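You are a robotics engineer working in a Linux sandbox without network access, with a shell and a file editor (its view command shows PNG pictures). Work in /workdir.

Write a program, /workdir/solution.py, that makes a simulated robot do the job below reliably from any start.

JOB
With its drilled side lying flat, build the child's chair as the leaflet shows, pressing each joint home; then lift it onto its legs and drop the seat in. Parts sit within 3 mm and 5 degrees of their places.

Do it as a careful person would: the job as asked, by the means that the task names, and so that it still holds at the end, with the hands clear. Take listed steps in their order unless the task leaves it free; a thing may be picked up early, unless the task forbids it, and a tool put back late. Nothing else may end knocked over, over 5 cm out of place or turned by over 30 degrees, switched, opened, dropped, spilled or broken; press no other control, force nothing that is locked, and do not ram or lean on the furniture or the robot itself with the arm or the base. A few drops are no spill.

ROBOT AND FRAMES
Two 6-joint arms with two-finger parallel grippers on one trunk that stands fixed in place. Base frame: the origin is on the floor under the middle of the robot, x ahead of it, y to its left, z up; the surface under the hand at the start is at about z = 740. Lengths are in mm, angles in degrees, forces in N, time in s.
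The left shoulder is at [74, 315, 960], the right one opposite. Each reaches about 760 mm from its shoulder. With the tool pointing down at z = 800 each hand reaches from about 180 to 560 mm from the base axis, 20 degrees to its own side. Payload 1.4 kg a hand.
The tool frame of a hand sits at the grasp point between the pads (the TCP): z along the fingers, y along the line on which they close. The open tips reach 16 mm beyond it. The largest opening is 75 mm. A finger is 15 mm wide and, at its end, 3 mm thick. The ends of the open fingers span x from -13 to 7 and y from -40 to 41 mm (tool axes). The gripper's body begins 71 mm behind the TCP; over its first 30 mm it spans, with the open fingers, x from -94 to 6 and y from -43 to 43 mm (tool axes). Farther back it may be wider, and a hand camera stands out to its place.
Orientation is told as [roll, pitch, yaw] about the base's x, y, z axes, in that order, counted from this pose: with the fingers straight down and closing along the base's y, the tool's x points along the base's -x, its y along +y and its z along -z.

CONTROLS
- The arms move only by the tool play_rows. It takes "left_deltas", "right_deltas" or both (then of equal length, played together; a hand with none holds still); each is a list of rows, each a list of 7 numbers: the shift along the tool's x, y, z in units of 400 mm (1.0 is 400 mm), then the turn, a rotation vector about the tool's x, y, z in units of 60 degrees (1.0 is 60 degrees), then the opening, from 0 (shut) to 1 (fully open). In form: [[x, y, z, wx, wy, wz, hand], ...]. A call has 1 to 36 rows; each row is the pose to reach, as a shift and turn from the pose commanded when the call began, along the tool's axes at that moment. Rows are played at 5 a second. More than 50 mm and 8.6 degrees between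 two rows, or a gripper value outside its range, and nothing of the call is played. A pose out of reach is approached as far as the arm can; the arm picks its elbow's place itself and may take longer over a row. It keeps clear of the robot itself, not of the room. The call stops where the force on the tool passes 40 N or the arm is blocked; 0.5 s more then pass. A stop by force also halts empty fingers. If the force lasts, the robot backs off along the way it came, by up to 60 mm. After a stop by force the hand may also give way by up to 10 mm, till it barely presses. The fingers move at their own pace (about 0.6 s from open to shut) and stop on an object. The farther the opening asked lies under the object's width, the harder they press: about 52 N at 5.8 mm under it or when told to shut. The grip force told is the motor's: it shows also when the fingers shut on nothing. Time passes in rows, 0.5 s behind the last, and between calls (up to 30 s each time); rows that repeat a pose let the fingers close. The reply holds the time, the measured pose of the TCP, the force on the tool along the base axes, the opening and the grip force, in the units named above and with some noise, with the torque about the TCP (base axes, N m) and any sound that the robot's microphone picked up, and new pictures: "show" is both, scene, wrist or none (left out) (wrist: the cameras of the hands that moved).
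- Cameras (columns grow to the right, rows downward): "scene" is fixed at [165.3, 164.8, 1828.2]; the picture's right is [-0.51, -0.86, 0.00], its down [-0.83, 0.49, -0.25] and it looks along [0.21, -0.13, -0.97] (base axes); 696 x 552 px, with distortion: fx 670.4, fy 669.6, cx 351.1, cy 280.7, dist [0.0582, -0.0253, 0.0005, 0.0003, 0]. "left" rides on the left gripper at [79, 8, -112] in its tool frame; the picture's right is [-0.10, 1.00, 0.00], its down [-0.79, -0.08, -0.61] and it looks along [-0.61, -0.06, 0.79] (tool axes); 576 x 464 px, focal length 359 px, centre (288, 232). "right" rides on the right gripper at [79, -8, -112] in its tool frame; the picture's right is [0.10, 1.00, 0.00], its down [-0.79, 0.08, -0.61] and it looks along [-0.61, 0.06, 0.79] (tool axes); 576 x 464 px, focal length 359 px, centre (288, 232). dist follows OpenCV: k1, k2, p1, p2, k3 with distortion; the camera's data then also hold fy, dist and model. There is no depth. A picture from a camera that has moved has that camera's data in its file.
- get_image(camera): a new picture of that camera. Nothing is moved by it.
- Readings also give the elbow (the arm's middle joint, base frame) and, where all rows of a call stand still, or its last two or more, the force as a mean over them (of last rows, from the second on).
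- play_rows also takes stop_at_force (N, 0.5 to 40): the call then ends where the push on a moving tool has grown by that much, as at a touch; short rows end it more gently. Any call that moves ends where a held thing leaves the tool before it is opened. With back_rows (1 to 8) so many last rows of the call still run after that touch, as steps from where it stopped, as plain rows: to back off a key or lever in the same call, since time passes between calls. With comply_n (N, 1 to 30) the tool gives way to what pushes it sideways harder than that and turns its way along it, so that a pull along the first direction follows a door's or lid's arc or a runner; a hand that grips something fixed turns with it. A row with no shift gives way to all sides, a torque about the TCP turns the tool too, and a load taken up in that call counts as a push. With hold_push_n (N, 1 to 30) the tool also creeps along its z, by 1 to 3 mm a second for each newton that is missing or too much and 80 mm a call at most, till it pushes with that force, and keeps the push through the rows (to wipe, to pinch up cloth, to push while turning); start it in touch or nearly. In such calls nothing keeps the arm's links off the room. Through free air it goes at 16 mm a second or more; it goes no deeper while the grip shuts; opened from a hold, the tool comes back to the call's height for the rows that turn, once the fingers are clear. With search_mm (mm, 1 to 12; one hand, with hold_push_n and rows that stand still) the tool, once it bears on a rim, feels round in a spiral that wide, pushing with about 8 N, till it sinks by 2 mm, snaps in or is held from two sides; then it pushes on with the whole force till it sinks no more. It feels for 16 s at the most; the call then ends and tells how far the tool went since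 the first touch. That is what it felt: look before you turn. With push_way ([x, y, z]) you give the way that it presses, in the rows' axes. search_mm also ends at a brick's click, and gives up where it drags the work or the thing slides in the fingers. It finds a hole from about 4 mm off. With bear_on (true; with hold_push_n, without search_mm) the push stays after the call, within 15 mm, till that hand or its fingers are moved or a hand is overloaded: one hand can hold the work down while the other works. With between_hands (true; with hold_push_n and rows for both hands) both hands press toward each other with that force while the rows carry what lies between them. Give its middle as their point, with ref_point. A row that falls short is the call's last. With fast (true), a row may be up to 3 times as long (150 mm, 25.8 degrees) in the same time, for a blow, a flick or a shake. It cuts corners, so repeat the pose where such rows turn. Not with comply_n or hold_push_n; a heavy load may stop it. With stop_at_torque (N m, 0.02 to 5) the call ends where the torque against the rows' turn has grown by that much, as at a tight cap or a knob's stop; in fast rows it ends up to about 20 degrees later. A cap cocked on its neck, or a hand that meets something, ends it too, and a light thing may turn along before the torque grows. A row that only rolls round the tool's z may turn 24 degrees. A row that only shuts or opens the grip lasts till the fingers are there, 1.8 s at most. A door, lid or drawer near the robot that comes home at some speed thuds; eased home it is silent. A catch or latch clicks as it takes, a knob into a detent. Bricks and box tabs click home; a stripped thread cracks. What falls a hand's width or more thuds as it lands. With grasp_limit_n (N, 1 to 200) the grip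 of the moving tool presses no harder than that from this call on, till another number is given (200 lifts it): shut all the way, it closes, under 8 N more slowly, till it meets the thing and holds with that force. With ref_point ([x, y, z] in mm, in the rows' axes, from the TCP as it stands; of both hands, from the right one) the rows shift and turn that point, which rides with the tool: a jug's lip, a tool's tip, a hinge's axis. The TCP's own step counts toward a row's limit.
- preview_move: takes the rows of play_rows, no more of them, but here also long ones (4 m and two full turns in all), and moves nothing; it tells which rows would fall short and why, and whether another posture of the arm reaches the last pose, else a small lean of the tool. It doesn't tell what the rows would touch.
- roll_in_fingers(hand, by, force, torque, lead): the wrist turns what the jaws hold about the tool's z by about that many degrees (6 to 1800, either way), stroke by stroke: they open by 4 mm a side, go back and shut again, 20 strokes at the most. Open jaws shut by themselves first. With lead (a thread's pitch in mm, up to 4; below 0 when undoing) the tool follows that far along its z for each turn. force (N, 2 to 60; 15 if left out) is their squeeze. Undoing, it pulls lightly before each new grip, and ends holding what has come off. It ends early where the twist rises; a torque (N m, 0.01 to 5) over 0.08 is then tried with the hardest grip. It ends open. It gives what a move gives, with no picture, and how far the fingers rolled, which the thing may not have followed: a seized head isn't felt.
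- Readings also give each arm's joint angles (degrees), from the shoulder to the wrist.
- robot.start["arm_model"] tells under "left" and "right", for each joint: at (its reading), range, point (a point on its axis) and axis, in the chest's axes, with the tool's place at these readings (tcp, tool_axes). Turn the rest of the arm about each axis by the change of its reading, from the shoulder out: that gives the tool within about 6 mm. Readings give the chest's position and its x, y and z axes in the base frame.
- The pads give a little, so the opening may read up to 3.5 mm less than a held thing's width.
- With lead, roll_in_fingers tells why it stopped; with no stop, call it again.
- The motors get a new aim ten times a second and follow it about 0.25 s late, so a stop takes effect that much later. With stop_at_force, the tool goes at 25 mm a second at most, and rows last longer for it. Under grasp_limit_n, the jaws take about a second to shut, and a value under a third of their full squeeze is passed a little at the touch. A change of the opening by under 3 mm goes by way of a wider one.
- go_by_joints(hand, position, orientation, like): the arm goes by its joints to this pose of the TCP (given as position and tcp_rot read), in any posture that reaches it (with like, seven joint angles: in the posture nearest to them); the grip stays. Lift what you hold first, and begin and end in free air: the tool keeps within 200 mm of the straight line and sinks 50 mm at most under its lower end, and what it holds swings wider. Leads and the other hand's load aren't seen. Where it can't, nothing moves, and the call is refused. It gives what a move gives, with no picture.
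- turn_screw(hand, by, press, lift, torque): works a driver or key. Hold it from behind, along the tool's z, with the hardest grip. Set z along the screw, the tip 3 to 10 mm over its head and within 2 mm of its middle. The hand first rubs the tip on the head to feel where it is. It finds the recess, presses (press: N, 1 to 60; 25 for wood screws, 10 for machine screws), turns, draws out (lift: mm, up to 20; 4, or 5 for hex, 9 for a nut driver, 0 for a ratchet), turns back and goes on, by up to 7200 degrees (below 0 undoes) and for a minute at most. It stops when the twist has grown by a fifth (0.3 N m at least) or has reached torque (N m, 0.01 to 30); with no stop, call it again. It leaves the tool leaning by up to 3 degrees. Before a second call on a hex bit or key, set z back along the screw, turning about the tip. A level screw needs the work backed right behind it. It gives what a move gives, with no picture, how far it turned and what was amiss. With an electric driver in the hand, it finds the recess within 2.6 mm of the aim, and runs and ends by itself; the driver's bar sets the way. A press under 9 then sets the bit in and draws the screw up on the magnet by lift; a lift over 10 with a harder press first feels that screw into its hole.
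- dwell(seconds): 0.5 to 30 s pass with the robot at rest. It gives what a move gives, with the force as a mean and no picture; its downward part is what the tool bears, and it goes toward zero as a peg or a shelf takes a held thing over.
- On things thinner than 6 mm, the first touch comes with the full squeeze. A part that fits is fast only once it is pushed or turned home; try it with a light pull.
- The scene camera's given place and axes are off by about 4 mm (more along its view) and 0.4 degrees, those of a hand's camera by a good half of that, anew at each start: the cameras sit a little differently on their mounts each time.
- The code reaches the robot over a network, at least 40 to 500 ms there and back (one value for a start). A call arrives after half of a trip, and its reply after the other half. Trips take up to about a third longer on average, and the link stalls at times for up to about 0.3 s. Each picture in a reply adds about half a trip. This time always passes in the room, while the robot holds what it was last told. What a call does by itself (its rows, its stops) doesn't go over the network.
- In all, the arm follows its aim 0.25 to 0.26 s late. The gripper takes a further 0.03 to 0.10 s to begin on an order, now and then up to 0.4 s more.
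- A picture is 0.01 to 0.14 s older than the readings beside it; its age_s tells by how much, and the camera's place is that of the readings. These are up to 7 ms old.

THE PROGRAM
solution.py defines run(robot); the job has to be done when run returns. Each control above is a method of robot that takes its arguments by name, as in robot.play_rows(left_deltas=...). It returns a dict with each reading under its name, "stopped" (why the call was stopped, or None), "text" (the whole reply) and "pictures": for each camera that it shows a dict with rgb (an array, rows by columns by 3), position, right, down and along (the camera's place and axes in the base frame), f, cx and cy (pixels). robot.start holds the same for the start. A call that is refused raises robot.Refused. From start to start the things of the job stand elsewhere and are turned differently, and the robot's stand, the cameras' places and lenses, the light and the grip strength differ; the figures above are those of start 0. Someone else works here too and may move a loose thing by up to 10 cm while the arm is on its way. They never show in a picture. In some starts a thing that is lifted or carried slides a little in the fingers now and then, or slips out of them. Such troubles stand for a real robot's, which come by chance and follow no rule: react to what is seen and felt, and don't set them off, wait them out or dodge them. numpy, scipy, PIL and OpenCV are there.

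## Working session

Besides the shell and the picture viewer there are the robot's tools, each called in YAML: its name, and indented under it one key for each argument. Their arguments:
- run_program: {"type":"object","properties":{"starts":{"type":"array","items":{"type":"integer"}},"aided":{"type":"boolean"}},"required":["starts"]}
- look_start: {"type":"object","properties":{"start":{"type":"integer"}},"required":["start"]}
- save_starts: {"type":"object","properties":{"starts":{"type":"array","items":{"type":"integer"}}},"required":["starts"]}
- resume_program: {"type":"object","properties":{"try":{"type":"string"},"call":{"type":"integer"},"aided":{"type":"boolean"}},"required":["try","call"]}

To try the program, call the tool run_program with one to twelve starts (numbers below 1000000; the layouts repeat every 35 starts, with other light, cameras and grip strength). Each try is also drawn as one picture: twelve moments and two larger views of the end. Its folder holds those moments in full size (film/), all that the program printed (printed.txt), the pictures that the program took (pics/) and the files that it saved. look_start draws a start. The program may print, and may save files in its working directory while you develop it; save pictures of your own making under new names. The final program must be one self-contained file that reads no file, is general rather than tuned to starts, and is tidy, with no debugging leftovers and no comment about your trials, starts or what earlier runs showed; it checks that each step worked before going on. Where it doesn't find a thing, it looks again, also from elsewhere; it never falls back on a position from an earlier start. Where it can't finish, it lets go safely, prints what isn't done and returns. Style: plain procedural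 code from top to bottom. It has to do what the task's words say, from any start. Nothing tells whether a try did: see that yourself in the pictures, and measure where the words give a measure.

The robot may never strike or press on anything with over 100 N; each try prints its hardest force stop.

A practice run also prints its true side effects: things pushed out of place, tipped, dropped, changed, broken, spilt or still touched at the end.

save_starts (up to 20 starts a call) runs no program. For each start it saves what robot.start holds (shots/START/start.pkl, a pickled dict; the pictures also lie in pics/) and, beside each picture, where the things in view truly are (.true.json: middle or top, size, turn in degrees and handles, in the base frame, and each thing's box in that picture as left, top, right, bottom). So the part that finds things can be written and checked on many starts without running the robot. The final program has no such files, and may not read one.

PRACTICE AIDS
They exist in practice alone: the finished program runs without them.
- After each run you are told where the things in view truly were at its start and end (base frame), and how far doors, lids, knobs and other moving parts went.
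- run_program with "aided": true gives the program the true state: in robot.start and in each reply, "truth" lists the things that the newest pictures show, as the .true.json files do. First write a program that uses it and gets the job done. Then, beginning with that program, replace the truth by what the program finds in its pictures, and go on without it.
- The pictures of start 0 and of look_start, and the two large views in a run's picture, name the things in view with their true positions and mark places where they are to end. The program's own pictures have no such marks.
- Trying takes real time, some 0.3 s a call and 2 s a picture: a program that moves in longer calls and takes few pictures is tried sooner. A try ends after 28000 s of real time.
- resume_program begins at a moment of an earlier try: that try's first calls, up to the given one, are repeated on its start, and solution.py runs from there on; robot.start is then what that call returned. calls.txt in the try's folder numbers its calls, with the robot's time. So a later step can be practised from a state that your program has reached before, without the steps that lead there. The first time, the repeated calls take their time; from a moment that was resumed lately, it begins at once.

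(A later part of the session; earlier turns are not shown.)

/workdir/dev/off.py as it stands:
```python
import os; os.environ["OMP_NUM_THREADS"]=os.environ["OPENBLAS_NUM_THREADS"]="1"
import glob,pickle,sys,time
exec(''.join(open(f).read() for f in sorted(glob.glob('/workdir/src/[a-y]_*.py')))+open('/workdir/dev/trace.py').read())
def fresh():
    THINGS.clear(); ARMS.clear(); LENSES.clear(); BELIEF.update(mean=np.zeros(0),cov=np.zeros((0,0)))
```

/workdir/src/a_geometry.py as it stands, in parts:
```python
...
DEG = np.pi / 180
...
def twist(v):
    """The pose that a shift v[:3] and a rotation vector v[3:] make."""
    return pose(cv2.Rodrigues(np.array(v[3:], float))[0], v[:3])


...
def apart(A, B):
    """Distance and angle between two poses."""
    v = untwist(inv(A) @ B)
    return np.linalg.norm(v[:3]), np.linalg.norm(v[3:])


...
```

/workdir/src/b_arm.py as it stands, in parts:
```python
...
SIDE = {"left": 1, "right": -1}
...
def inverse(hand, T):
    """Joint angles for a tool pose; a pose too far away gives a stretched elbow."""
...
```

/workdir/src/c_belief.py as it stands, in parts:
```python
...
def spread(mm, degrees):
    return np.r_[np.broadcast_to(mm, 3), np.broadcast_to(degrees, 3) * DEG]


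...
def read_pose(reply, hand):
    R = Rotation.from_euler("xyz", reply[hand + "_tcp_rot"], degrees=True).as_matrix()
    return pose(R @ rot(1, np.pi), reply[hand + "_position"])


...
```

run_program:
  starts: [1,3,16,32]
  aided: true

```text
start 1: the program ran to its end; ended at 854 s after 236 calls; force stops 0; side effects: none; picture: runs/021_start1/film.png
truly, at the start (base frame, mm): left side frame middle [400.0, -78.0, 749.0], turned -91.0 degrees; chair dowel middle [449.0, 278.0, 765.0], turned -90.0 degrees; chair dowel middle [449.0, 246.0, 765.0], turned -90.0 degrees; chair dowel middle [449.0, 214.0, 765.0], turned -90.0 degrees; chair dowel middle [449.0, 182.0, 765.0], turned -90.0 degrees; chair dowel middle [494.0, 278.0, 765.0], turned -90.0 degrees; chair dowel middle [494.0, 246.0, 765.0], turned -90.0 degrees; chair dowel middle [494.0, 214.0, 765.0], turned -90.0 degrees; chair dowel middle [494.0, 182.0, 765.0], turned -90.0 degrees; chair dowel middle [539.0, 278.0, 765.0], turned -90.0 degrees; chair dowel middle [539.0, 246.0, 765.0], turned -90.0 degrees; chair dowel middle [539.0, 214.0, 765.0], turned -90.0 degrees; chair dowel middle [539.0, 182.0, 765.0], turned -90.0 degrees; drop-in seat middle [575.0, -380.0, 797.0], turned -90.0 degrees; pine seat rail middle [335.0, -237.0, 758.0], turned -96.0 degrees; pine seat rail middle [310.0, -303.0, 758.0], turned -85.0 degrees
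truly, at the end (base frame, mm): left side frame middle [402.0, -85.0, 749.0], turned -90.0 degrees; chair dowel middle [286.0, -180.0, 764.0], turned 135.0 degrees; chair dowel middle [486.0, -182.0, 764.0], turned -120.0 degrees; chair dowel middle [569.0, -182.0, 764.0], turned -135.0 degrees; chair dowel middle [494.0, 278.0, 765.0], turned -90.0 degrees; chair dowel middle [494.0, 246.0, 765.0], turned -90.0 degrees; chair dowel middle [539.0, 278.0, 765.0], turned -90.0 degrees; chair dowel middle [539.0, 246.0, 765.0], turned -90.0 degrees; chair dowel middle [539.0, 214.0, 765.0], turned -90.0 degrees; chair dowel middle [539.0, 182.0, 765.0], turned -90.0 degrees; drop-in seat middle [575.0, -380.0, 797.0], turned -90.0 degrees; pine seat rail middle [374.0, 11.0, 868.0], turned -90.0 degrees; pine seat rail middle [373.0, -181.0, 868.0], turned 89.0 degrees; thin stretcher middle [286.0, -181.0, 868.0], turned 90.0 degrees; thin stretcher middle [287.0, 11.0, 868.0], turned 89.0 degrees; wide back rail middle [332.0, -436.0, 764.0], turned -90.0 degrees
Setback: rail 5 is not where it was.
Setback: rail 5 is not where it was.
Setback: rail 5 is not where it was.

start 3: the program ran to its end; ended at 932 s after 270 calls; force stops 0; side effects: none; picture: runs/021_start3/film.png
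truly, at the start (base frame, mm): left side frame middle [510.0, -42.0, 749.0], turned -95.0 degrees; chair dowel middle [549.0, 328.0, 765.0], turned -90.0 degrees; chair dowel middle [549.0, 296.0, 765.0], turned -90.0 degrees; chair dowel middle [549.0, 264.0, 765.0], turned -90.0 degrees; chair dowel middle [549.0, 232.0, 765.0], turned -90.0 degrees; chair dowel middle [594.0, 328.0, 765.0], turned -90.0 degrees; chair dowel middle [594.0, 296.0, 765.0], turned -90.0 degrees; chair dowel middle [594.0, 264.0, 765.0], turned -90.0 degrees; chair dowel middle [594.0, 232.0, 765.0], turned -90.0 degrees; chair dowel middle [639.0, 328.0, 765.0], turned -90.0 degrees; chair dowel middle [639.0, 296.0, 765.0], turned -90.0 degrees; chair dowel middle [639.0, 264.0, 765.0], turned -90.0 degrees; chair dowel middle [639.0, 232.0, 765.0], turned -90.0 degrees; drop-in seat middle [675.0, -330.0, 797.0], turned -90.0 degrees; pine seat rail middle [414.0, -204.0, 758.0], turned -90.0 degrees; pine seat rail middle [418.0, -255.0, 758.0], turned -93.0 degrees
truly, at the end (base frame, mm): left side frame middle [382.0, -26.0, 749.0], turned -89.0 degrees; chair dowel middle [268.0, -124.0, 764.0], turned 165.0 degrees; chair dowel middle [469.0, -122.0, 764.0], turned -134.0 degrees; chair dowel middle [551.0, -121.0, 764.0], turned -120.0 degrees; chair dowel middle [594.0, 328.0, 765.0], turned -90.0 degrees; chair dowel middle [594.0, 296.0, 765.0], turned -90.0 degrees; chair dowel middle [639.0, 328.0, 765.0], turned -90.0 degrees; chair dowel middle [639.0, 296.0, 765.0], turned -90.0 degrees; chair dowel middle [639.0, 264.0, 765.0], turned -90.0 degrees; chair dowel middle [639.0, 232.0, 765.0], turned -90.0 degrees; drop-in seat middle [675.0, -330.0, 797.0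], turned -90.0 degrees; pine seat rail middle [353.0, 69.0, 868.0], turned 91.0 degrees; pine seat rail middle [355.0, -123.0, 868.0], turned 90.0 degrees; thin stretcher middle [268.0, -124.0, 868.0], turned 90.0 degrees; thin stretcher middle [266.0, 68.0, 868.0], turned 90.0 degrees; wide back rail middle [416.0, -394.0, 764.0], turned -95.0 degrees
Setback: rail 2 is not where it was.
Setback: rail 3 is not where it was.
Setback: rail 5 is not where it was.
Setback: rail 5 is not where it was.
Setback: rail 5 is not where it was.

start 16: the program ran to its end; ended at 1556 s after 510 calls; force stops 0; side effects: chair dowel10 is still touched; picture: runs/021_start16/film.png
truly, at the start (base frame, mm): left side frame middle [492.0, 56.0, 749.0], turned -92.0 degrees; chair dowel middle [549.0, 428.0, 765.0], turned -90.0 degrees; chair dowel middle [549.0, 396.0, 765.0], turned -90.0 degrees; chair dowel middle [549.0, 364.0, 765.0], turned -90.0 degrees; chair dowel middle [549.0, 332.0, 765.0], turned -90.0 degrees; chair dowel middle [594.0, 428.0, 765.0], turned -90.0 degrees; chair dowel middle [594.0, 396.0, 765.0], turned -90.0 degrees; chair dowel middle [594.0, 364.0, 765.0], turned -90.0 degrees; chair dowel middle [594.0, 332.0, 765.0], turned -90.0 degrees; chair dowel middle [639.0, 428.0, 765.0], turned -90.0 degrees; chair dowel middle [639.0, 396.0, 765.0], turned -90.0 degrees; chair dowel middle [639.0, 364.0, 765.0], turned -90.0 degrees; chair dowel middle [639.0, 332.0, 765.0], turned -90.0 degrees; drop-in seat middle [675.0, -230.0, 797.0], turned -90.0 degrees; pine seat rail middle [416.0, -108.0, 758.0], turned -91.0 degrees; pine seat rail middle [414.0, -153.0, 758.0], turned -90.0 degrees
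truly, at the end (base frame, mm): left side frame middle [402.0, 39.0, 749.0], turned -87.0 degrees; chair dowel middle [492.0, -53.0, 971.0], turned -118.0 degrees; chair dowel middle [575.0, -49.0, 971.0], turned -103.0 degrees; chair dowel middle [639.0, 428.0, 765.0], turned -90.0 degrees; chair dowel middle [366.0, 135.0, 1068.0], turned -122.0 degrees; chair dowel middle [292.0, -63.0, 971.0], turned -162.0 degrees; chair dowel middle [379.0, -58.0, 971.0], turned -132.0 degrees; drop-in seat middle [675.0, -230.0, 797.0], turned -90.0 degrees; pine seat rail middle [379.0, -59.0, 868.0], turned 93.0 degrees; pine seat rail middle [370.0, 133.0, 868.0], turned 88.0 degrees; thin stretcher middle [292.0, -63.0, 868.0], turned 93.0 degrees; thin stretcher middle [283.0, 129.0, 868.0], turned -177.0 degrees; wide back rail middle [575.0, -49.0, 868.0], turned 93.0 degrees; wide back rail middle [492.0, -53.0, 868.0], turned 92.0 degrees; right side frame middle [480.0, 316.0, 749.0], turned -89.0 degrees
Setback: dowel 0 does not go home.
Setback: rail 2 is not where it was.
Setback: rail 5 does not go home.
Setback: rail 4 is not where it was.
Setback: rail 4 is not where it was.
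Setback: dowel 10 does not go home.
Setback: the left arm has no room where it is to go.
Setback: the left arm has no room where it is to go.

start 32: the program ran to its end; ended at 1396 s after 454 calls; force stops 0; side effects: none; picture: runs/021_start32/film.png
truly, at the start (base frame, mm): left side frame middle [456.0, 8.0, 749.0], turned -96.0 degrees; chair dowel middle [499.0, 378.0, 765.0], turned -90.0 degrees; chair dowel middle [499.0, 346.0, 765.0], turned -90.0 degrees; chair dowel middle [499.0, 314.0, 765.0], turned -90.0 degrees; chair dowel middle [499.0, 282.0, 765.0], turned -90.0 degrees; chair dowel middle [544.0, 378.0, 765.0], turned -90.0 degrees; chair dowel middle [544.0, 346.0, 765.0], turned -90.0 degrees; chair dowel middle [544.0, 314.0, 765.0], turned -90.0 degrees; chair dowel middle [544.0, 282.0, 765.0], turned -90.0 degrees; chair dowel middle [589.0, 378.0, 765.0], turned -90.0 degrees; chair dowel middle [589.0, 346.0, 765.0], turned -90.0 degrees; chair dowel middle [589.0, 314.0, 765.0], turned -90.0 degrees; chair dowel middle [589.0, 282.0, 765.0], turned -90.0 degrees; drop-in seat middle [625.0, -280.0, 797.0], turned -90.0 degrees; pine seat rail middle [383.0, -155.0, 758.0], turned -90.0 degrees; pine seat rail middle [333.0, -193.0, 758.0], turned -90.0 degrees
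truly, at the end (base frame, mm): left side frame middle [451.0, 154.0, 749.0], turned -86.0 degrees; drop-in seat middle [625.0, -280.0, 797.0], turned -90.0 degrees; pine seat rail middle [431.0, 56.0, 868.0], turned 94.0 degrees; pine seat rail middle [416.0, 247.0, 868.0], turned 95.0 degrees; thin stretcher middle [344.0, 49.0, 868.0], turned -85.0 degrees; thin stretcher middle [329.0, 241.0, 868.0], turned 95.0 degrees; wide back rail middle [626.0, 71.0, 868.0], turned 94.0 degrees; wide back rail middle [543.0, 65.0, 868.0], turned -85.0 degrees; right side frame middle [451.0, 154.0, 987.0], turned -86.0 degrees
Setback: the right arm is held up on its way.
Setback: the right arm is held up on its way.
Setback: lower is not where it was.
```

```bash
cd /workdir; grep -n "STEP fit_upper" runs/021_start32/notes.txt; awk '/STEP fit_upper/{p=1} p' runs/021_start32/notes.txt | grep -v -E " ease " | cut -c1-330
```

```text
672:[1124s c381] STEP fit_upper ()
[1124s c381] STEP fit_upper ()
[1124s c381] plan upper left 1.04 [-0.   -0.5  -0.87] [-28.   -18.     9.66] [  1.  36. 112.  32.  32.  89.] [-40.  19.  80.  60.  24.  44.]
[1130s c382]   view 199 left 8 
[1132s c383]   view 200 left 7 lower:0.68
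[1132s c383] doubt [0.11 0.32 0.19]
[1137s c385] grasped upper 35.5 |upper T[444, 275, 749] y-90 t0 d[ 5.8 -4.9 -0. ]
[1139s c386]   view 201 left 7 upper:0.65 rail 2:0.67
[1139s c386] lifted |upper T[443, 275, 796] y-90 t0 d[ 5.4 -5.  -0.2] [420.54 254.49 805.95] [ 0.2  0.  -3.3] (array([ -1.41, -17.1 ,  12.08]), np.float64(2.3426923680000007))
[1139s c386] CHECKPOINT upper held
[1156s c388]   view 202 left 7 upper:0.85
[1160s c389]   view 203 right 11 upper:0.86 tray:0.50
[1163s c390]   view 204 left 7 upper:0.77
[1163s c391]   view 205 right 8 upper:0.89 tray:0.43
[1163s c391] look [ 0.35 -0.34  0.2   0.92 -0.34  0.99  0.92  0.5   1.17] [0.29 0.29 0.33] |upper T[381, 23, 1007] y-90 t0 d[ 2.7 -4.8 -0.3] |lower T[380, 23, 749] y-90 t0 d[ 3. -5.  0.]
[1165s c392]   view 206 left 7 upper:0.75
[1165s c393]   view 207 right 8 upper:0.89
[1165s c393] look [-0.53  0.1   0.04 -0.55  0.1   0.01 -0.55  0.07  0.46] [0.26 0.26 0.29] |upper T[380, 24, 1006] y-90 t0 d[ 2.5 -5.7  0.3] |lower T[380, 23, 749] y-90 t0 d[ 3.1 -5.   0. ]
[1168s c394] entered [-0.46 -0.12  2.31 -0.24 -0.11  2.71 -0.25  0.2   3.58] |upper T[380, 24, 991] y-90 t0 d[ 2.7 -5.8 -0.1]
[1170s c395] entered [-0.31 -0.63  0.25 -0.11 -0.63  0.71 -0.11 -0.34  0.74] |upper T[380, 23, 989] y-90 t0 d[ 2.9 -5.3 -0.5]
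[1170s c395] CHECKPOINT upper on
[1173s c396]    >> heard: snap
[1173s c396] press 12 [-1.69  0.2   8.5 ] [355.48   3.48 998.65]
[1180s c400]   view 208 left 6 
[1180s c400] upper ['snap'] [-0.26 -0.06 -0.59 -0.57 -0.02 -0.04] |upper T[379, 24, 987] y-90 t0 d[ 3.3 -5.2 -0.5] |lower T[379, 24, 749] y-90 t0 d[ 3.5 -5.4  0. ]
[1180s c400] CHECKPOINT fit_upper
[1180s c400] STEP press_joint (0,)
[1180s c400] plan joint left 0.19 25.0
[1187s c402]   view 209 left 8 
[1194s c404] press 24 [ 0.63 -0.43 21.64] [ 350.64  117.77 1006.22]
[1197s c406] joint 0 ['snap'] |upper T[379, 24, 987] y-90 t0 d[ 3.8 -5.7  0.1]
[1197s c406] CHECKPOINT press_joint
[1197s c406] STEP press_joint (2,)
[1197s c406] plan joint left 0.19 25.0
[1199s c407]   view 210 left 8 
[1205s c409] press 24 [ 0.88 -1.07 20.86] [ 265.17  119.03 1006.31]
[1209s c411] joint 2 ['snap'] |upper T[379, 24, 987] y-90 t0 d[ 2.9 -5.8  0.2]
[1209s c411] CHECKPOINT press_joint
[1209s c411] STEP press_joint (3,)
[1209s c411] plan joint right 0.19 25.0
[1217s c413]   view 211 right 10 rail 5:0.56
[1224s c415] press 24 [ 0.1   0.38 19.98] [ 263.17  -81.46 1006.  ]
[1227s c417] joint 3 ['snap'] |upper T[379, 24, 987] y-90 t0 d[ 3.1 -5.7  0.2]
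[1227s c417] CHECKPOINT press_joint
[1227s c417] STEP press_joint (1,)
[1227s c417] plan joint right 0.19 25.0
[1229s c418]   view 212 right 9 lower:0.65 tray:0.61
[1235s c420] press 24 [-0.82 -0.39 20.6 ] [ 349.7   -80.59 1005.23]
[1239s c422] joint 1 ['snap'] |upper T[379, 24, 987] y-90 t0 d[ 3.4 -5.8  0.2]
[1239s c422] CHECKPOINT press_joint
[1239s c422] STEP press_joint (4,)
[1239s c422] plan joint right 0.36 35.0
[1241s c423]   view 213 right 4 
[1247s c425] press 20.92 [-0.36  0.43 18.32] [ 460.63  -81.92 1005.61]
[1251s c427] joint 4 ['snap'] |upper T[379, 24, 987] y-90 t0 d[ 3.8 -5.7  0.2]
[1251s c427] CHECKPOINT press_joint
[1251s c427] STEP press_joint (5,)
[1251s c427] plan joint right 0.54 45.0
[1253s c428]   view 214 right 2 
[1260s c430]    >> stopped in row 14 (right hand): the arm was blocked (hand on something outside); the commanded pose is now the measured one
[1260s c430] press 16.97 [-1.7  -0.26 14.25] [ 550.06  -79.3  1015.83]
[1262s c432] joint 5 ['snap'] |upper T[379, 24, 987] y-90 t0 d[ 4.2 -6.2  0.2]
[1262s c432] CHECKPOINT press_joint
[1262s c432] STEP stand_up ()
[1262s c432] plan chair [540. 320.] 165.0
[1262s c432] plan lower right 1.2 [ 0.    0.34 -0.94] [-28. -34. 238.] [ 43.  24.  73.  68. -15. -42.] [ 37.  70.  66. -49. -59. -86.]
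[1278s c433]   view 215 right 4 
[1281s c434]   view 216 right 4 
[1281s c434] doubt [0.19 0.3  0.34]
[1287s c437] grasped lower 35.5 |lower T[378, 24, 749] y-90 t0 d[ 4.5 -5.6 -0. ]
[1291s c438]   view 217 right 3 
[1291s c438] lifted |lower T[381, 28, 794] y-89 t1 d[ 2.9 -5.3  0.7] [ 354.67  -15.02 1031.06] [-1.4 -0.7 -9.2] (array([ 38.17, -20.29, 111.16]), np.float64(9.217781856))
[1310s c440]    >> stopped in row 36 (right hand): the arm was blocked; the commanded pose is now the measured one
[1318s c441]    >> right hand out of reach, approached as far as the arm can: row 30 (row 30: the arm is stretched; short by 5.0 mm and 1.0 degrees) | stopped in row 31 (right hand): the arm was blocked; the commanded pose is now the measured one
[1325s c442]    >> stopped in row 31 (right hand): the arm was blocked; the commanded pose is now the measured one
[1325s c442] SETBACK stand_up () the right arm is held up on its way
[1325s c442] CHECKPOINT setback
[1334s c443]    >> stopped in row 36 (right hand): the arm was blocked; the commanded pose is now the measured one
[1343s c444]    >> stopped in row 36 (right hand): the arm was blocked; the commanded pose is now the measured one
[1352s c445]    >> stopped in row 36 (right hand): the arm was blocked; the commanded pose is now the measured one
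[1359s c446]    >> right hand out of reach, approached as far as the arm can: row 27 (row 27: the arm is stretched; short by 4.0 mm and 0.0 degrees) | stopped in row 28 (right hand): the arm was blocked; the commanded pose is now the measured one
[1359s c446] SETBACK stand_up () the right arm is held up on its way
[1359s c446] CHECKPOINT setback
[1365s c447]    >> stopped in row 23 (right hand): the arm was blocked; the commanded pose is now the measured one
[1375s c449]   view 218 right 4 lower:1.00 upper:0.65
[1375s c449] hover [ 58.45 118.9  100.42  19.63  -7.12   0.85] |lower T[436, 143, 847] y-88 t21 d[ 5.5 -6.   2.4]
[1384s c451] down [41.96 57.92 31.77  6.73 -5.14  0.85] |lower T[418, 82, 778] y-88 t8 d[ 6.7 -5.9  2.8]
[1396s c454]   view 219 right 0 
[1396s c454] SETBACK stand_up () lower is not where it was
[1396s c454] CHECKPOINT setback
[1396s c454] wall 2388.86 cpu 197.72
[1396s c454] CHECKPOINT end
```

View /workdir/runs/021_start32/film.png

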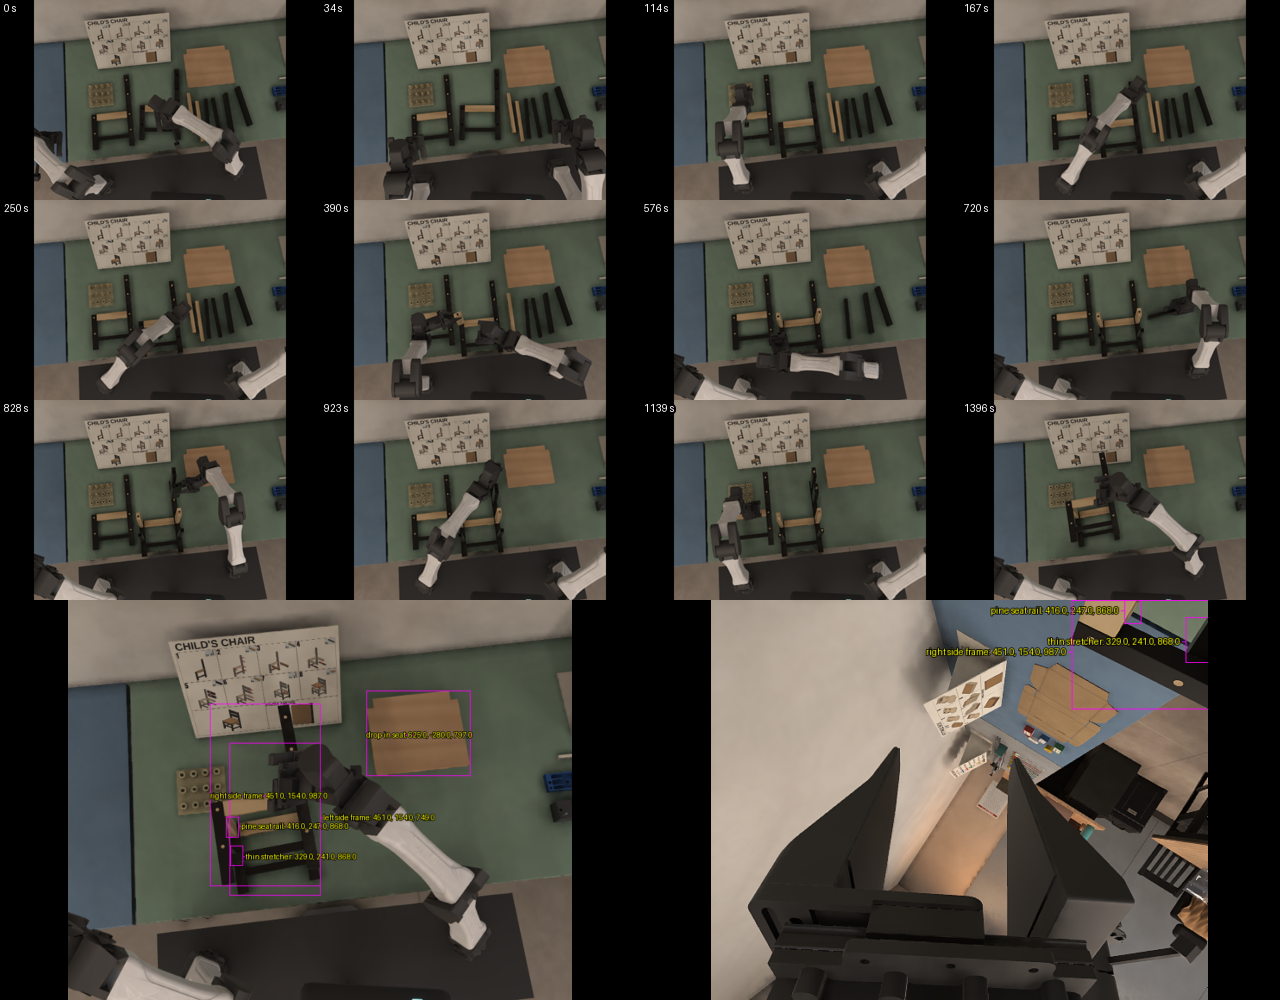

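```bash
cd /workdir && cat > dev/calls.py <<'E'
exec(open('/workdir/dev/off.py').read())
np.set_printoptions(precision=1)
R=sys.argv[1]; a,b=map(int,sys.argv[2:4]); rows=len(sys.argv)>4
start,log=pickle.load(open(f'/workdir/runs/{R}/log.pkl','rb'))
cmd={h:read_pose(start,h) for h in SIDE}
for n,(k,kw,r) in enumerate(log,1):
    for h in SIDE:
        d=kw.get(h+'_deltas')
        if not d: continue
        P=[cmd[h]@twist(np.array(x[:6])*spread(400,60)) for x in d]; cmd[h]=P[-1]
        if a<=n<=b:
            if rows:
                for i,T in enumerate(P): print('      ',i+1,inverse(h,T)/DEG,T[:3,3])
            print(n,round(r['time']),h,len(d),'aim',inverse(h,P[-1])/DEG,'q',inverse(h,read_pose(r,h))/DEG,r[h+'_position'],'lag',np.round(apart(P[-1],read_pose(r,h))/np.array([1,DEG])),'F',r[h+'_force'],r[h+'_ft_torque'],r[h+'_finger_gap'],r[h+'_grip_force'],r['stopped'])
        if r['stopped'] or 'out of reach' in r['text']: cmd[h]=read_pose(r,h)
E
python3 dev/calls.py 021_start32 424 454; python3 dev/calls.py 021_start32 439 441 r
```

```text
424 1244 right 11 aim [29.6 18.3 79.5 45.7  0.8  4.5] q [29.7 18.3 79.7 45.3  0.8  4.8] [460.8, -69.7, 1017.1] lag [1. 0.] F [-1.1, -1.7, -1.4] [-0.02, 0.0, 0.01] 0.0 41.5 None
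425 1247 right 14 aim [29.6 25.  84.9 59.2  0.9  4.3] q [29.7 18.8 80.1 46.1  0.9  4.5] [457.8, -72.5, 1009.1] lag [110.  24.] F [0.1, -0.7, 18.9] [0.02, -0.11, 0.01] 0.0 41.5 None
426 1250 right 8 aim [29.6 18.3 79.5 45.7  0.8  4.5] q [29.9 18.5 79.2 45.7  0.9  4.6] [460.5, -68.9, 1017.9] lag [2. 0.] F [6.5, 3.5, 2.6] [0.01, 0.1, 0.04] 0.0 41.5 None
427 1251 right 4 aim [29.6 19.8 69.4 54.3  0.8  4.5] q [29.6 19.3 70.3 53.7  0.8  4.6] [459.7, -71.5, 1052.4] lag [1. 0.] F [-3.1, -2.1, -1.4] [0.02, -0.03, 0.0] 0.0 42.0 None
428 1253 right 6 aim [25.3 27.1 65.2 41.1  0.9  4.3] q [25.4 26.8 65.2 41.2  0.7  4.4] [539.0, -70.7, 1050.1] lag [3. 0.] F [-2.7, 0.2, -1.2] [-0.02, 0.01, -0.02] 0.0 41.8 None
429 1256 right 11 aim [25.3 26.1 73.5 33.8  0.8  4.2] q [25.3 26.3 73.4 33.6  1.   4.3] [541.8, -71.6, 1017.9] lag [1. 0.] F [2.9, 0.9, 2.0] [-0.02, 0.1, -0.01] 0.0 41.2 None
430 1260 right 14 aim [25.3 32.4 78.4 48.6  0.8  4.1] q [25.2 26.4 73.3 32.2  1.   4.2] [547.2, -70.1, 1020.9] lag [138.  27.] F [0.8, 0.8, -0.2] [0.02, -0.04, 0.04] 0.0 41.9 stopped in row 14 (right hand): the arm was blocked (hand on something outside); the commanded pose is now the measured one
431 1261 right 2 aim [25.3 26.1 73.5 33.8  0.8  4.2] q [25.4 26.3 73.3 33.9  1.   4.2] [541.3, -71.6, 1017.4] lag [1. 0.] F [2.8, 1.6, 2.0] [0.06, -0.08, 0.04] 0.0 41.3 None
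432 1262 right 4 aim [25.2 27.4 63.6 42.4  0.8  4.2] q [25.4 27.8 63.7 44.4  0.9  4.2] [534.1, -74.2, 1044.0] lag [12.  3.] F [-4.1, -1.6, -2.7] [0.03, -0.1, 0.03] 0.0 41.4 None
433 1278 right 16 aim [ 41.5  23.7  62.3  79.2 -14.9 -43.5] q [ 41.3  25.3  60.3  82.3 -15.4 -43.1] [344.1, -29.8, 1033.9] lag [6. 3.] F [4.7, 2.5, 3.0] [-0.04, 0.02, -0.06] 53.2 0.1 None
434 1281 right 8 aim [ 42.2  23.3  65.5  76.2 -14.9 -42.8] q [ 42.2  24.6  64.1  79.  -15.7 -42.5] [340.5, -23.7, 1021.9] lag [8. 3.] F [2.7, 2.0, 1.3] [-0.03, 0.03, 0.0] 53.2 0.0 None
435 1284 right 13 aim [ 43.5  22.8  74.1  65.4 -13.9 -41.5] q [ 43.4  23.2  73.8  68.1 -14.8 -41.2] [344.0, -11.1, 989.9] lag [11.  3.] F [-1.3, -0.5, -0.9] [0.03, -0.01, -0.08] 53.2 0.1 None
436 1286 right 7 aim [ 43.5  23.1  73.7  65.3 -13.8 -41.6] q [ 43.6  23.7  73.4  67.9 -14.8 -41.3] [345.0, -8.4, 988.6] lag [11.  3.] F [6.7, 4.8, 2.4] [-0.06, 0.02, 0.0] 53.2 0.1 None
437 1287 right 2 aim [ 43.5  23.1  73.7  65.3 -13.8 -41.6] q [ 43.6  23.8  73.4  67.7 -14.5 -41.3] [346.6, -8.8, 987.9] lag [10.  3.] F [-2.2, -0.7, 0.0] [0.17, -0.36, -0.09] 35.5 56.5 None
438 1291 right 14 aim [ 43.4  22.5  59.7  73.  -13.8 -42. ] q [ 43.4  26.3  59.3  78.6 -14.7 -41.5] [348.9, -7.4, 1033.5] lag [33.  9.] F [-1.4, -0.7, -9.2] [0.03, 0.09, 0.01] 35.5 57.2 None
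439 1302 right 36 aim [  38.3   13.8   58.6   76.3  -27.1 -111.3] q [  38.2   19.4   57.5   86.2  -25.2 -109.2] [367.5, -16.3, 1095.2] lag [59. 16.] F [0.2, 1.4, -8.2] [-0.44, 0.18, -0.04] 35.5 56.1 None
440 1310 right 36 aim [  42.4   14.7   57.4   29.7  -64.5 -114.8] q [  41.7   22.1   59.4   54.5  -54.2 -106.7] [363.4, 117.9, 1161.2] lag [172.  43.] F [1.3, 0.0, -6.8] [-0.85, 0.06, 0.1] 35.7 56.9 stopped in row 36 (right hand): the arm was blocked; the commanded pose is now the measured one
441 1318 right 36 aim [ 37.3  56.2  63.1 -54.6 -57.2 -91.9] q [ 40.6  68.1  24.2  -0.8 -62.6 -83.6] [509.9, 252.9, 1098.6] lag [65. 35.] F [-11.2, -8.8, -8.7] [-0.92, -0.06, 0.03] 35.7 57.5 stopped in row 31 (right hand): the arm was blocked; the commanded pose is now the measured one
442 1325 right 31 aim [ 36.9  59.7  63.7 -62.5 -56.8 -90.1] q [ 37.   70.3  53.3 -46.7 -63.2 -86.3] [533.3, 217.9, 1002.8] lag [108.  20.] F [0.7, -0.2, -6.3] [-0.86, -0.07, -0.11] 35.7 57.2 stopped in row 31 (right hand): the arm was blocked; the commanded pose is now the measured one
443 1334 right 36 aim [ 37.1  61.   49.7 -58.5 -59.9 -90.7] q [ 37.   59.7  65.7 -52.8 -65.8 -89.2] [503.9, 201.9, 1054.0] lag [125.  23.] F [0.7, 1.9, -7.0] [-0.84, -0.21, -0.08] 35.9 57.0 stopped in row 36 (right hand): the arm was blocked; the commanded pose is now the measured one
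444 1343 right 36 aim [ 45.1  27.9  50.    2.4 -35.9 -85.6] q [ 48.   14.   85.3   7.8 -30.  -85.4] [403.8, 149.2, 1162.0] lag [183.  27.] F [-1.9, -1.0, -7.6] [-0.9, 0.28, 0.1] 35.9 56.8 stopped in row 36 (right hand): the arm was blocked; the commanded pose is now the measured one
445 1352 right 36 aim [ 49.6  28.3  24.2  43.4 -20.1 -82.6] q [ 51.   14.   59.3  47.9 -18.3 -80.6] [370.9, 101.6, 1210.2] lag [154.  26.] F [1.1, 1.6, -5.6] [-0.76, 0.35, 0.11] 35.9 57.0 stopped in row 36 (right hand): the arm was blocked; the commanded pose is now the measured one
446 1359 right 36 aim [ 58.3  30.8  35.3  56.5 -13.4 -79.6] q [ 62.5  41.2  20.8  74.  -13.  -90.3] [320.3, 188.0, 1150.0] lag [65. 17.] F [1.3, 0.8, -8.2] [-0.7, 0.21, 0.08] 35.9 56.4 stopped in row 28 (right hand): the arm was blocked; the commanded pose is now the measured one
447 1365 right 23 aim [ 62.3  37.5  16.   63.9 -11.5 -93.8] q [ 62.5  29.2  43.4  65.9 -11.9 -91.1] [311.3, 164.5, 1137.2] lag [120.  22.] F [0.6, 1.4, -5.0] [-0.71, 0.21, 0.07] 35.9 57.0 stopped in row 23 (right hand): the arm was blocked; the commanded pose is now the measured one
448 1373 right 36 aim [ 46.4  22.7  57.3  68.8 -12.8 -50.1] q [ 46.4  23.4  57.8  62.4 -15.4 -47.7] [380.2, 55.1, 1086.0] lag [25.  6.] F [1.4, 1.5, -6.6] [-0.37, 0.31, 0.03] 35.9 56.5 None
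449 1375 right 9 aim [ 43.5  22.4  60.3  72.4 -13.5 -42. ] q [ 43.5  24.   60.4  64.6 -16.7 -39.9] [380.0, 32.1, 1060.6] lag [34.  7.] F [-10.5, -7.6, -15.9] [-0.25, 0.14, 0.0] 35.7 57.1 None
450 1380 right 14 aim [ 46.4  25.6  59.3  74.7  -4.5 -40.3] q [ 46.4  29.6  53.5  69.5  -8.6 -38.5] [383.7, 37.1, 1047.8] lag [44.  8.] F [-0.7, -1.6, -10.3] [-0.16, 0.27, -0.04] 35.7 56.7 None
451 1384 right 20 aim [ 46.4  24.1  70.   75.9  -3.4 -41.1] q [ 46.8  29.1  60.8  69.8  -8.1 -39.9] [368.6, 21.9, 1012.3] lag [64. 11.] F [3.7, 3.6, -3.3] [-0.21, 0.55, -0.06] 35.7 57.0 None
452 1390 right 23 aim [ 46.7  28.3  61.4  67.3  -7.3 -40.1] q [ 46.7  34.7  50.4  65.4 -10.8 -38.2] [398.3, 66.0, 1029.7] lag [48.  7.] F [8.9, 9.9, -1.7] [-0.31, 0.38, -0.04] 35.7 56.9 None
453 1391 right 2 aim [ 46.7  28.3  61.4  67.3  -7.3 -40.1] q [ 46.9  31.9  48.7  59.6 -10.7 -38.5] [412.7, 82.3, 1075.3] lag [89. 17.] F [-1.1, -1.1, -1.1] [-0.03, 0.12, -0.04] 53.8 0.0 None
454 1396 right 23 aim [ 45.4  27.4  45.4  65.  -10.7 -39.8] q [ 45.2  24.8  45.1  50.  -14.2 -37.9] [425.1, 87.9, 1190.1] lag [78. 18.] F [2.7, 3.6, 5.2] [-0.04, 0.06, -0.05] 53.8 0.1 None
       1 [ 43.4  22.5  59.7  73.1 -13.9 -42.4] [ 363.2    1.8 1062.8]
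       2 [ 43.3  22.3  59.6  73.1 -14.1 -43.7] [ 364.     1.5 1064.4]
       3 [ 43.2  22.1  59.4  73.2 -14.4 -45.7] [ 365.2    1.  1067. ]
       4 [ 43.   21.9  59.3  73.4 -14.7 -47.7] [ 366.5    0.6 1069.6]
       5 [ 42.9  21.7  59.1  73.5 -15.  -49.7] [ 367.7    0.3 1072.2]
       6 [ 42.7  21.5  58.9  73.6 -15.4 -51.6] [ 368.9   -0.1 1074.9]
       7 [ 42.6  21.2  58.8  73.7 -15.7 -53.6] [ 370.1   -0.4 1077.5]
       8 [ 42.4  21.   58.6  73.8 -16.  -55.6] [ 371.2   -0.6 1080.2]
       9 [ 42.3  20.8  58.5  73.9 -16.3 -57.6] [ 372.4   -0.9 1083. ]
       10 [ 42.1  20.6  58.3  74.  -16.7 -59.6] [ 373.5   -1.1 1085.7]
       11 [ 42.   20.4  58.1  74.1 -17.  -61.5] [ 374.5   -1.2 1088.5]
       12 [ 41.8  20.1  58.2  74.2 -17.3 -63.5] [ 375.3   -1.5 1090.6]
       13 [ 41.7  19.9  58.2  74.3 -17.7 -65.5] [ 376.1   -1.7 1092.8]
       14 [ 41.6  19.6  58.2  74.4 -18.1 -67.6] [ 376.8   -1.9 1095. ]
       15 [ 41.4  19.3  58.2  74.4 -18.4 -69.6] [ 377.5   -2.1 1097.2]
       16 [ 41.3  19.1  58.2  74.5 -18.8 -71.6] [ 378.1   -2.2 1099.5]
       17 [ 41.1  18.8  58.2  74.6 -19.1 -73.6] [ 378.8   -2.3 1101.7]
       18 [ 41.   18.6  58.3  74.7 -19.5 -75.6] [ 379.4   -2.3 1104. ]
       19 [ 40.8  18.3  58.3  74.7 -19.8 -77.6] [ 379.9   -2.4 1106.3]
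       20 [ 40.7  18.1  58.3  74.8 -20.2 -79.6] [ 380.4   -2.3 1108.7]
       21 [ 40.6  17.8  58.3  74.9 -20.6 -81.6] [ 380.8   -2.3 1111.1]
       22 [ 40.4  17.6  58.3  75.  -20.9 -83.5] [ 381.2   -2.1 1113.4]
       23 [ 40.3  17.3  58.3  75.  -21.3 -85.5] [ 381.4   -2.  1115.8]
       24 [ 40.1  17.   58.4  75.1 -21.7 -87.5] [ 381.7   -1.8 1118.2]
       25 [ 40.   16.8  58.4  75.2 -22.1 -89.5] [ 381.8   -1.6 1120.7]
       26 [ 39.8  16.5  58.4  75.3 -22.5 -91.5] [ 382.    -1.3 1123.1]
       27 [ 39.7  16.3  58.4  75.4 -22.9 -93.5] [ 382.1   -1.1 1125.6]
       28 [ 39.5  16.   58.4  75.4 -23.3 -95.5] [ 382.1   -0.8 1128.2]
       29 [ 39.4  15.8  58.4  75.5 -23.7 -97.5] [ 382.1   -0.5 1130.7]
       30 [ 39.3  15.5  58.5  75.6 -24.1 -99.4] [ 382.    -0.2 1133.2]
       31 [  39.1   15.3   58.5   75.7  -24.6 -101.4] [ 381.7    0.1 1135.9]
       32 [  38.9   15.    58.5   75.8  -25.1 -103.4] [ 381.3    0.4 1138.7]
       33 [  38.8   14.7   58.5   76.   -25.6 -105.4] [ 380.8    0.6 1141.5]
       34 [  38.6   14.4   58.6   76.1  -26.1 -107.4] [ 380.2    0.9 1144.3]
       35 [  38.4   14.1   58.6   76.2  -26.6 -109.3] [ 379.6    1.2 1147.1]
       36 [  38.3   13.8   58.6   76.3  -27.1 -111.3] [ 378.9    1.5 1150. ]
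439 1302 right 36 aim [  38.3   13.8   58.6   76.3  -27.1 -111.3] q [  38.2   19.4   57.5   86.2  -25.2 -109.2] [367.5, -16.3, 1095.2] lag [59. 16.] F [0.2, 1.4, -8.2] [-0.44, 0.18, -0.04] 35.5 56.1 None
       1 [  38.1   13.5   58.6   76.4  -27.5 -113.3] [ 378.1    1.8 1152.9]
       2 [  38.    13.3   58.7   76.6  -28.  -115.3] [ 377.3    2.2 1155.8]
       3 [  37.9   13.1   58.7   76.6  -28.4 -116.5] [ 376.8    2.3 1157.6]
       4 [  37.8   13.    58.7   76.7  -28.5 -117. ] [ 376.6    2.4 1158.3]
       5 [  37.8   13.    58.7   76.3  -28.7 -117. ] [ 376.8    3.9 1159.4]
       6 [  37.9   13.    58.6   75.4  -29.5 -117. ] [ 377.4    7.8 1162.4]
       7 [  38.1   13.1   58.6   73.9  -30.6 -117. ] [ 378.1   13.9 1167.2]
       8 [  38.2   13.1   58.5   72.4  -31.8 -117. ] [ 378.7   19.8 1172.1]
       9 [  38.3   13.1   58.5   70.9  -32.9 -117. ] [ 379.2   25.6 1177.1]
       10 [  38.5   13.2   58.4   69.4  -34.1 -117. ] [ 379.5   31.2 1182.3]
       11 [  38.6   13.2   58.4   68.   -35.2 -117. ] [ 379.6   36.7 1187.6]
       12 [  38.7   13.2   58.3   66.5  -36.3 -117. ] [ 379.5   42.1 1193. ]
       13 [  38.9   13.3   58.3   65.   -37.5 -117. ] [ 379.3   47.2 1198.6]
       14 [  39.    13.3   58.2   63.5  -38.6 -117. ] [ 378.9   52.3 1204.1]
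       15 [  39.1   13.3   58.2   62.   -39.8 -117. ] [ 378.3   57.3 1209.7]
       16 [  39.3   13.4   58.1   60.6  -40.9 -117. ] [ 377.6   62.1 1215.4]
       17 [  39.4   13.4   58.1   59.1  -42.1 -117. ] [ 376.7   66.7 1221.1]
       18 [  39.5   13.5   58.    57.6  -43.2 -117. ] [ 375.6   71.2 1226.9]
       19 [  39.7   13.5   58.    56.1  -44.3 -117. ] [ 374.4   75.4 1232.8]
       20 [  39.8   13.5   57.9   54.6  -45.5 -117. ] [ 372.9   79.5 1238.7]
       21 [  40.    13.6   57.9   53.2  -46.6 -117. ] [ 371.4   83.4 1244.6]
       22 [  40.1   13.6   57.8   51.7  -47.8 -117. ] [ 369.6   87.3 1250.5]
       23 [  40.3   13.7   57.8   50.1  -48.9 -116.9] [ 367.6   91.  1256.4]
       24 [  40.4   13.8   57.8   48.6  -50.1 -116.8] [ 365.5   94.6 1262.3]
       25 [  40.6   13.8   57.7   47.1  -51.3 -116.7] [ 363.2   98.  1268.2]
       26 [  40.7   13.9   57.7   45.6  -52.4 -116.6] [ 360.7  101.1 1274.1]
       27 [  40.9   13.9   57.7   44.   -53.6 -116.5] [ 358.1  104.1 1279.9]
       28 [  41.    14.    57.6   42.5  -54.8 -116.4] [ 355.3  106.9 1285.7]
       29 [  41.2   14.1   57.6   41.   -56.  -116.3] [ 352.4  109.5 1291.5]
       30 [  41.4   14.1   57.6   39.4  -57.2 -116.1] [ 349.2  112.1 1297.1]
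       31 [  41.5   14.2   57.5   37.8  -58.4 -115.9] [ 345.9  114.6 1302.7]
       32 [  41.7   14.3   57.5   36.2  -59.6 -115.7] [ 342.4  116.8 1308.2]
       33 [  41.9   14.4   57.5   34.6  -60.8 -115.5] [ 338.8  118.8 1313.6]
       34 [  42.    14.5   57.4   33.   -62.  -115.3] [ 335.   120.6 1318.9]
       35 [  42.2   14.5   57.4   31.4  -63.2 -115. ] [ 331.2  122.2 1324.1]
       36 [  42.4   14.7   57.4   29.7  -64.5 -114.8] [ 327.1  123.8 1329. ]
440 1310 right 36 aim [  42.4   14.7   57.4   29.7  -64.5 -114.8] q [  41.7   22.1   59.4   54.5  -54.2 -106.7] [363.4, 117.9, 1161.2] lag [172.  43.] F [1.3, 0.0, -6.8] [-0.85, 0.06, 0.1] 35.7 56.9 stopped in row 36 (right hand): the arm was blocked; the commanded pose is now the measured one
       1 [  41.7   22.1   59.3   54.1  -54.3 -106.7] [ 364.   118.6 1162.6]
       2 [  41.7   22.1   59.3   53.1  -54.5 -106.8] [ 365.5  120.4 1166.3]
       3 [  41.6   22.1   59.1   51.4  -54.9 -106.9] [ 367.8  123.2 1172.3]
       4 [  41.6   22.1   59.    49.7  -55.3 -107. ] [ 369.9  125.8 1178.4]
       5 [  41.6   22.1   58.9   48.   -55.7 -107.2] [ 371.9  128.3 1184.5]
       6 [  41.5   22.1   58.8   46.3  -56.  -107.3] [ 373.8  130.7 1190.7]
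       7 [  41.5   22.1   58.7   44.7  -56.4 -107.4] [ 375.5  132.9 1197. ]
       8 [  41.5   22.1   58.6   43.   -56.8 -107.5] [ 377.   134.9 1203.4]
       9 [  41.4   22.1   58.4   41.3  -57.1 -107.7] [ 378.4  136.9 1209.8]
       10 [  41.4   22.1   58.3   39.6  -57.5 -107.8] [ 379.7  138.6 1216.3]
       11 [  41.4   22.1   58.2   37.9  -57.9 -107.9] [ 380.8  140.3 1222.9]
       12 [  41.3   22.1   58.1   36.3  -58.2 -108. ] [ 381.7  141.7 1229.4]
       13 [  41.3   22.2   58.    34.6  -58.6 -108.2] [ 382.5  143.1 1236.1]
       14 [  41.2   22.2   57.9   32.9  -59.  -108.3] [ 383.2  144.3 1242.7]
       15 [  41.2   22.2   57.7   31.2  -59.3 -108.4] [ 383.7  145.3 1249.3]
       16 [  41.2   22.2   57.6   29.5  -59.7 -108.6] [ 384.   146.2 1256. ]
       17 [  41.1   22.2   57.5   27.9  -60.1 -108.7] [ 384.2  147.  1262.7]
       18 [  41.    23.5   57.7   24.4  -60.  -108. ] [ 393.   152.5 1260. ]
       19 [  40.8   24.9   57.9   20.7  -59.9 -107.3] [ 402.2  158.  1256.7]
       20 [  40.7   26.4   58.1   16.9  -59.8 -106.6] [ 411.4  163.3 1253.1]
       21 [  40.5   28.    58.4   13.   -59.7 -105.8] [ 420.5  168.4 1249. ]
       22 [  40.3   29.6   58.6    9.   -59.6 -105. ] [ 429.5  173.2 1244.4]
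       23 [  40.1   31.2   58.9    4.8  -59.5 -104.2] [ 438.4  177.8 1239.5]
       24 [  39.9   32.9   59.1    0.6  -59.4 -103.4] [ 447.1  182.  1233.9]
       25 [  39.7   34.7   59.4   -3.7  -59.2 -102.5] [ 455.7  185.9 1227.8]
       26 [  39.5   36.5   59.7   -8.2  -59.1 -101.6] [ 464.   189.4 1221.1]
       27 [  39.3   38.4   60.   -12.7  -58.9 -100.7] [ 471.9  192.4 1213.8]
       28 [ 39.1  40.3  60.3 -17.5 -58.8 -99.7] [ 479.5  194.9 1206. ]
       29 [ 38.9  42.2  60.7 -22.1 -58.6 -98.8] [ 486.5  196.9 1197.5]
       30 [ 38.6  44.2  61.  -26.9 -58.4 -97.8] [ 493.   198.2 1188.5]
       31 [ 38.4  46.3  61.3 -31.6 -58.2 -96.8] [ 498.9  199.  1179. ]
       32 [ 38.2  48.3  61.7 -36.4 -58.  -95.8] [ 504.   199.3 1169. ]
       33 [ 38.   50.3  62.  -41.1 -57.8 -94.8] [ 508.5  198.9 1158.8]
       34 [ 37.8  52.3  62.4 -45.6 -57.6 -93.8] [ 512.2  197.9 1148.3]
       35 [ 37.5  54.2  62.7 -50.2 -57.4 -92.8] [ 515.1  196.5 1137.6]
       36 [ 37.3  56.2  63.1 -54.6 -57.2 -91.9] [ 517.4  194.5 1126.8]
441 1318 right 36 aim [ 37.3  56.2  63.1 -54.6 -57.2 -91.9] q [ 40.6  68.1  24.2  -0.8 -62.6 -83.6] [509.9, 252.9, 1098.6] lag [65. 35.] F [-11.2, -8.8, -8.7] [-0.92, -0.06, 0.03] 35.7 57.5 stopped in row 31 (right hand): the arm was blocked; the commanded pose is now the measured one
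```

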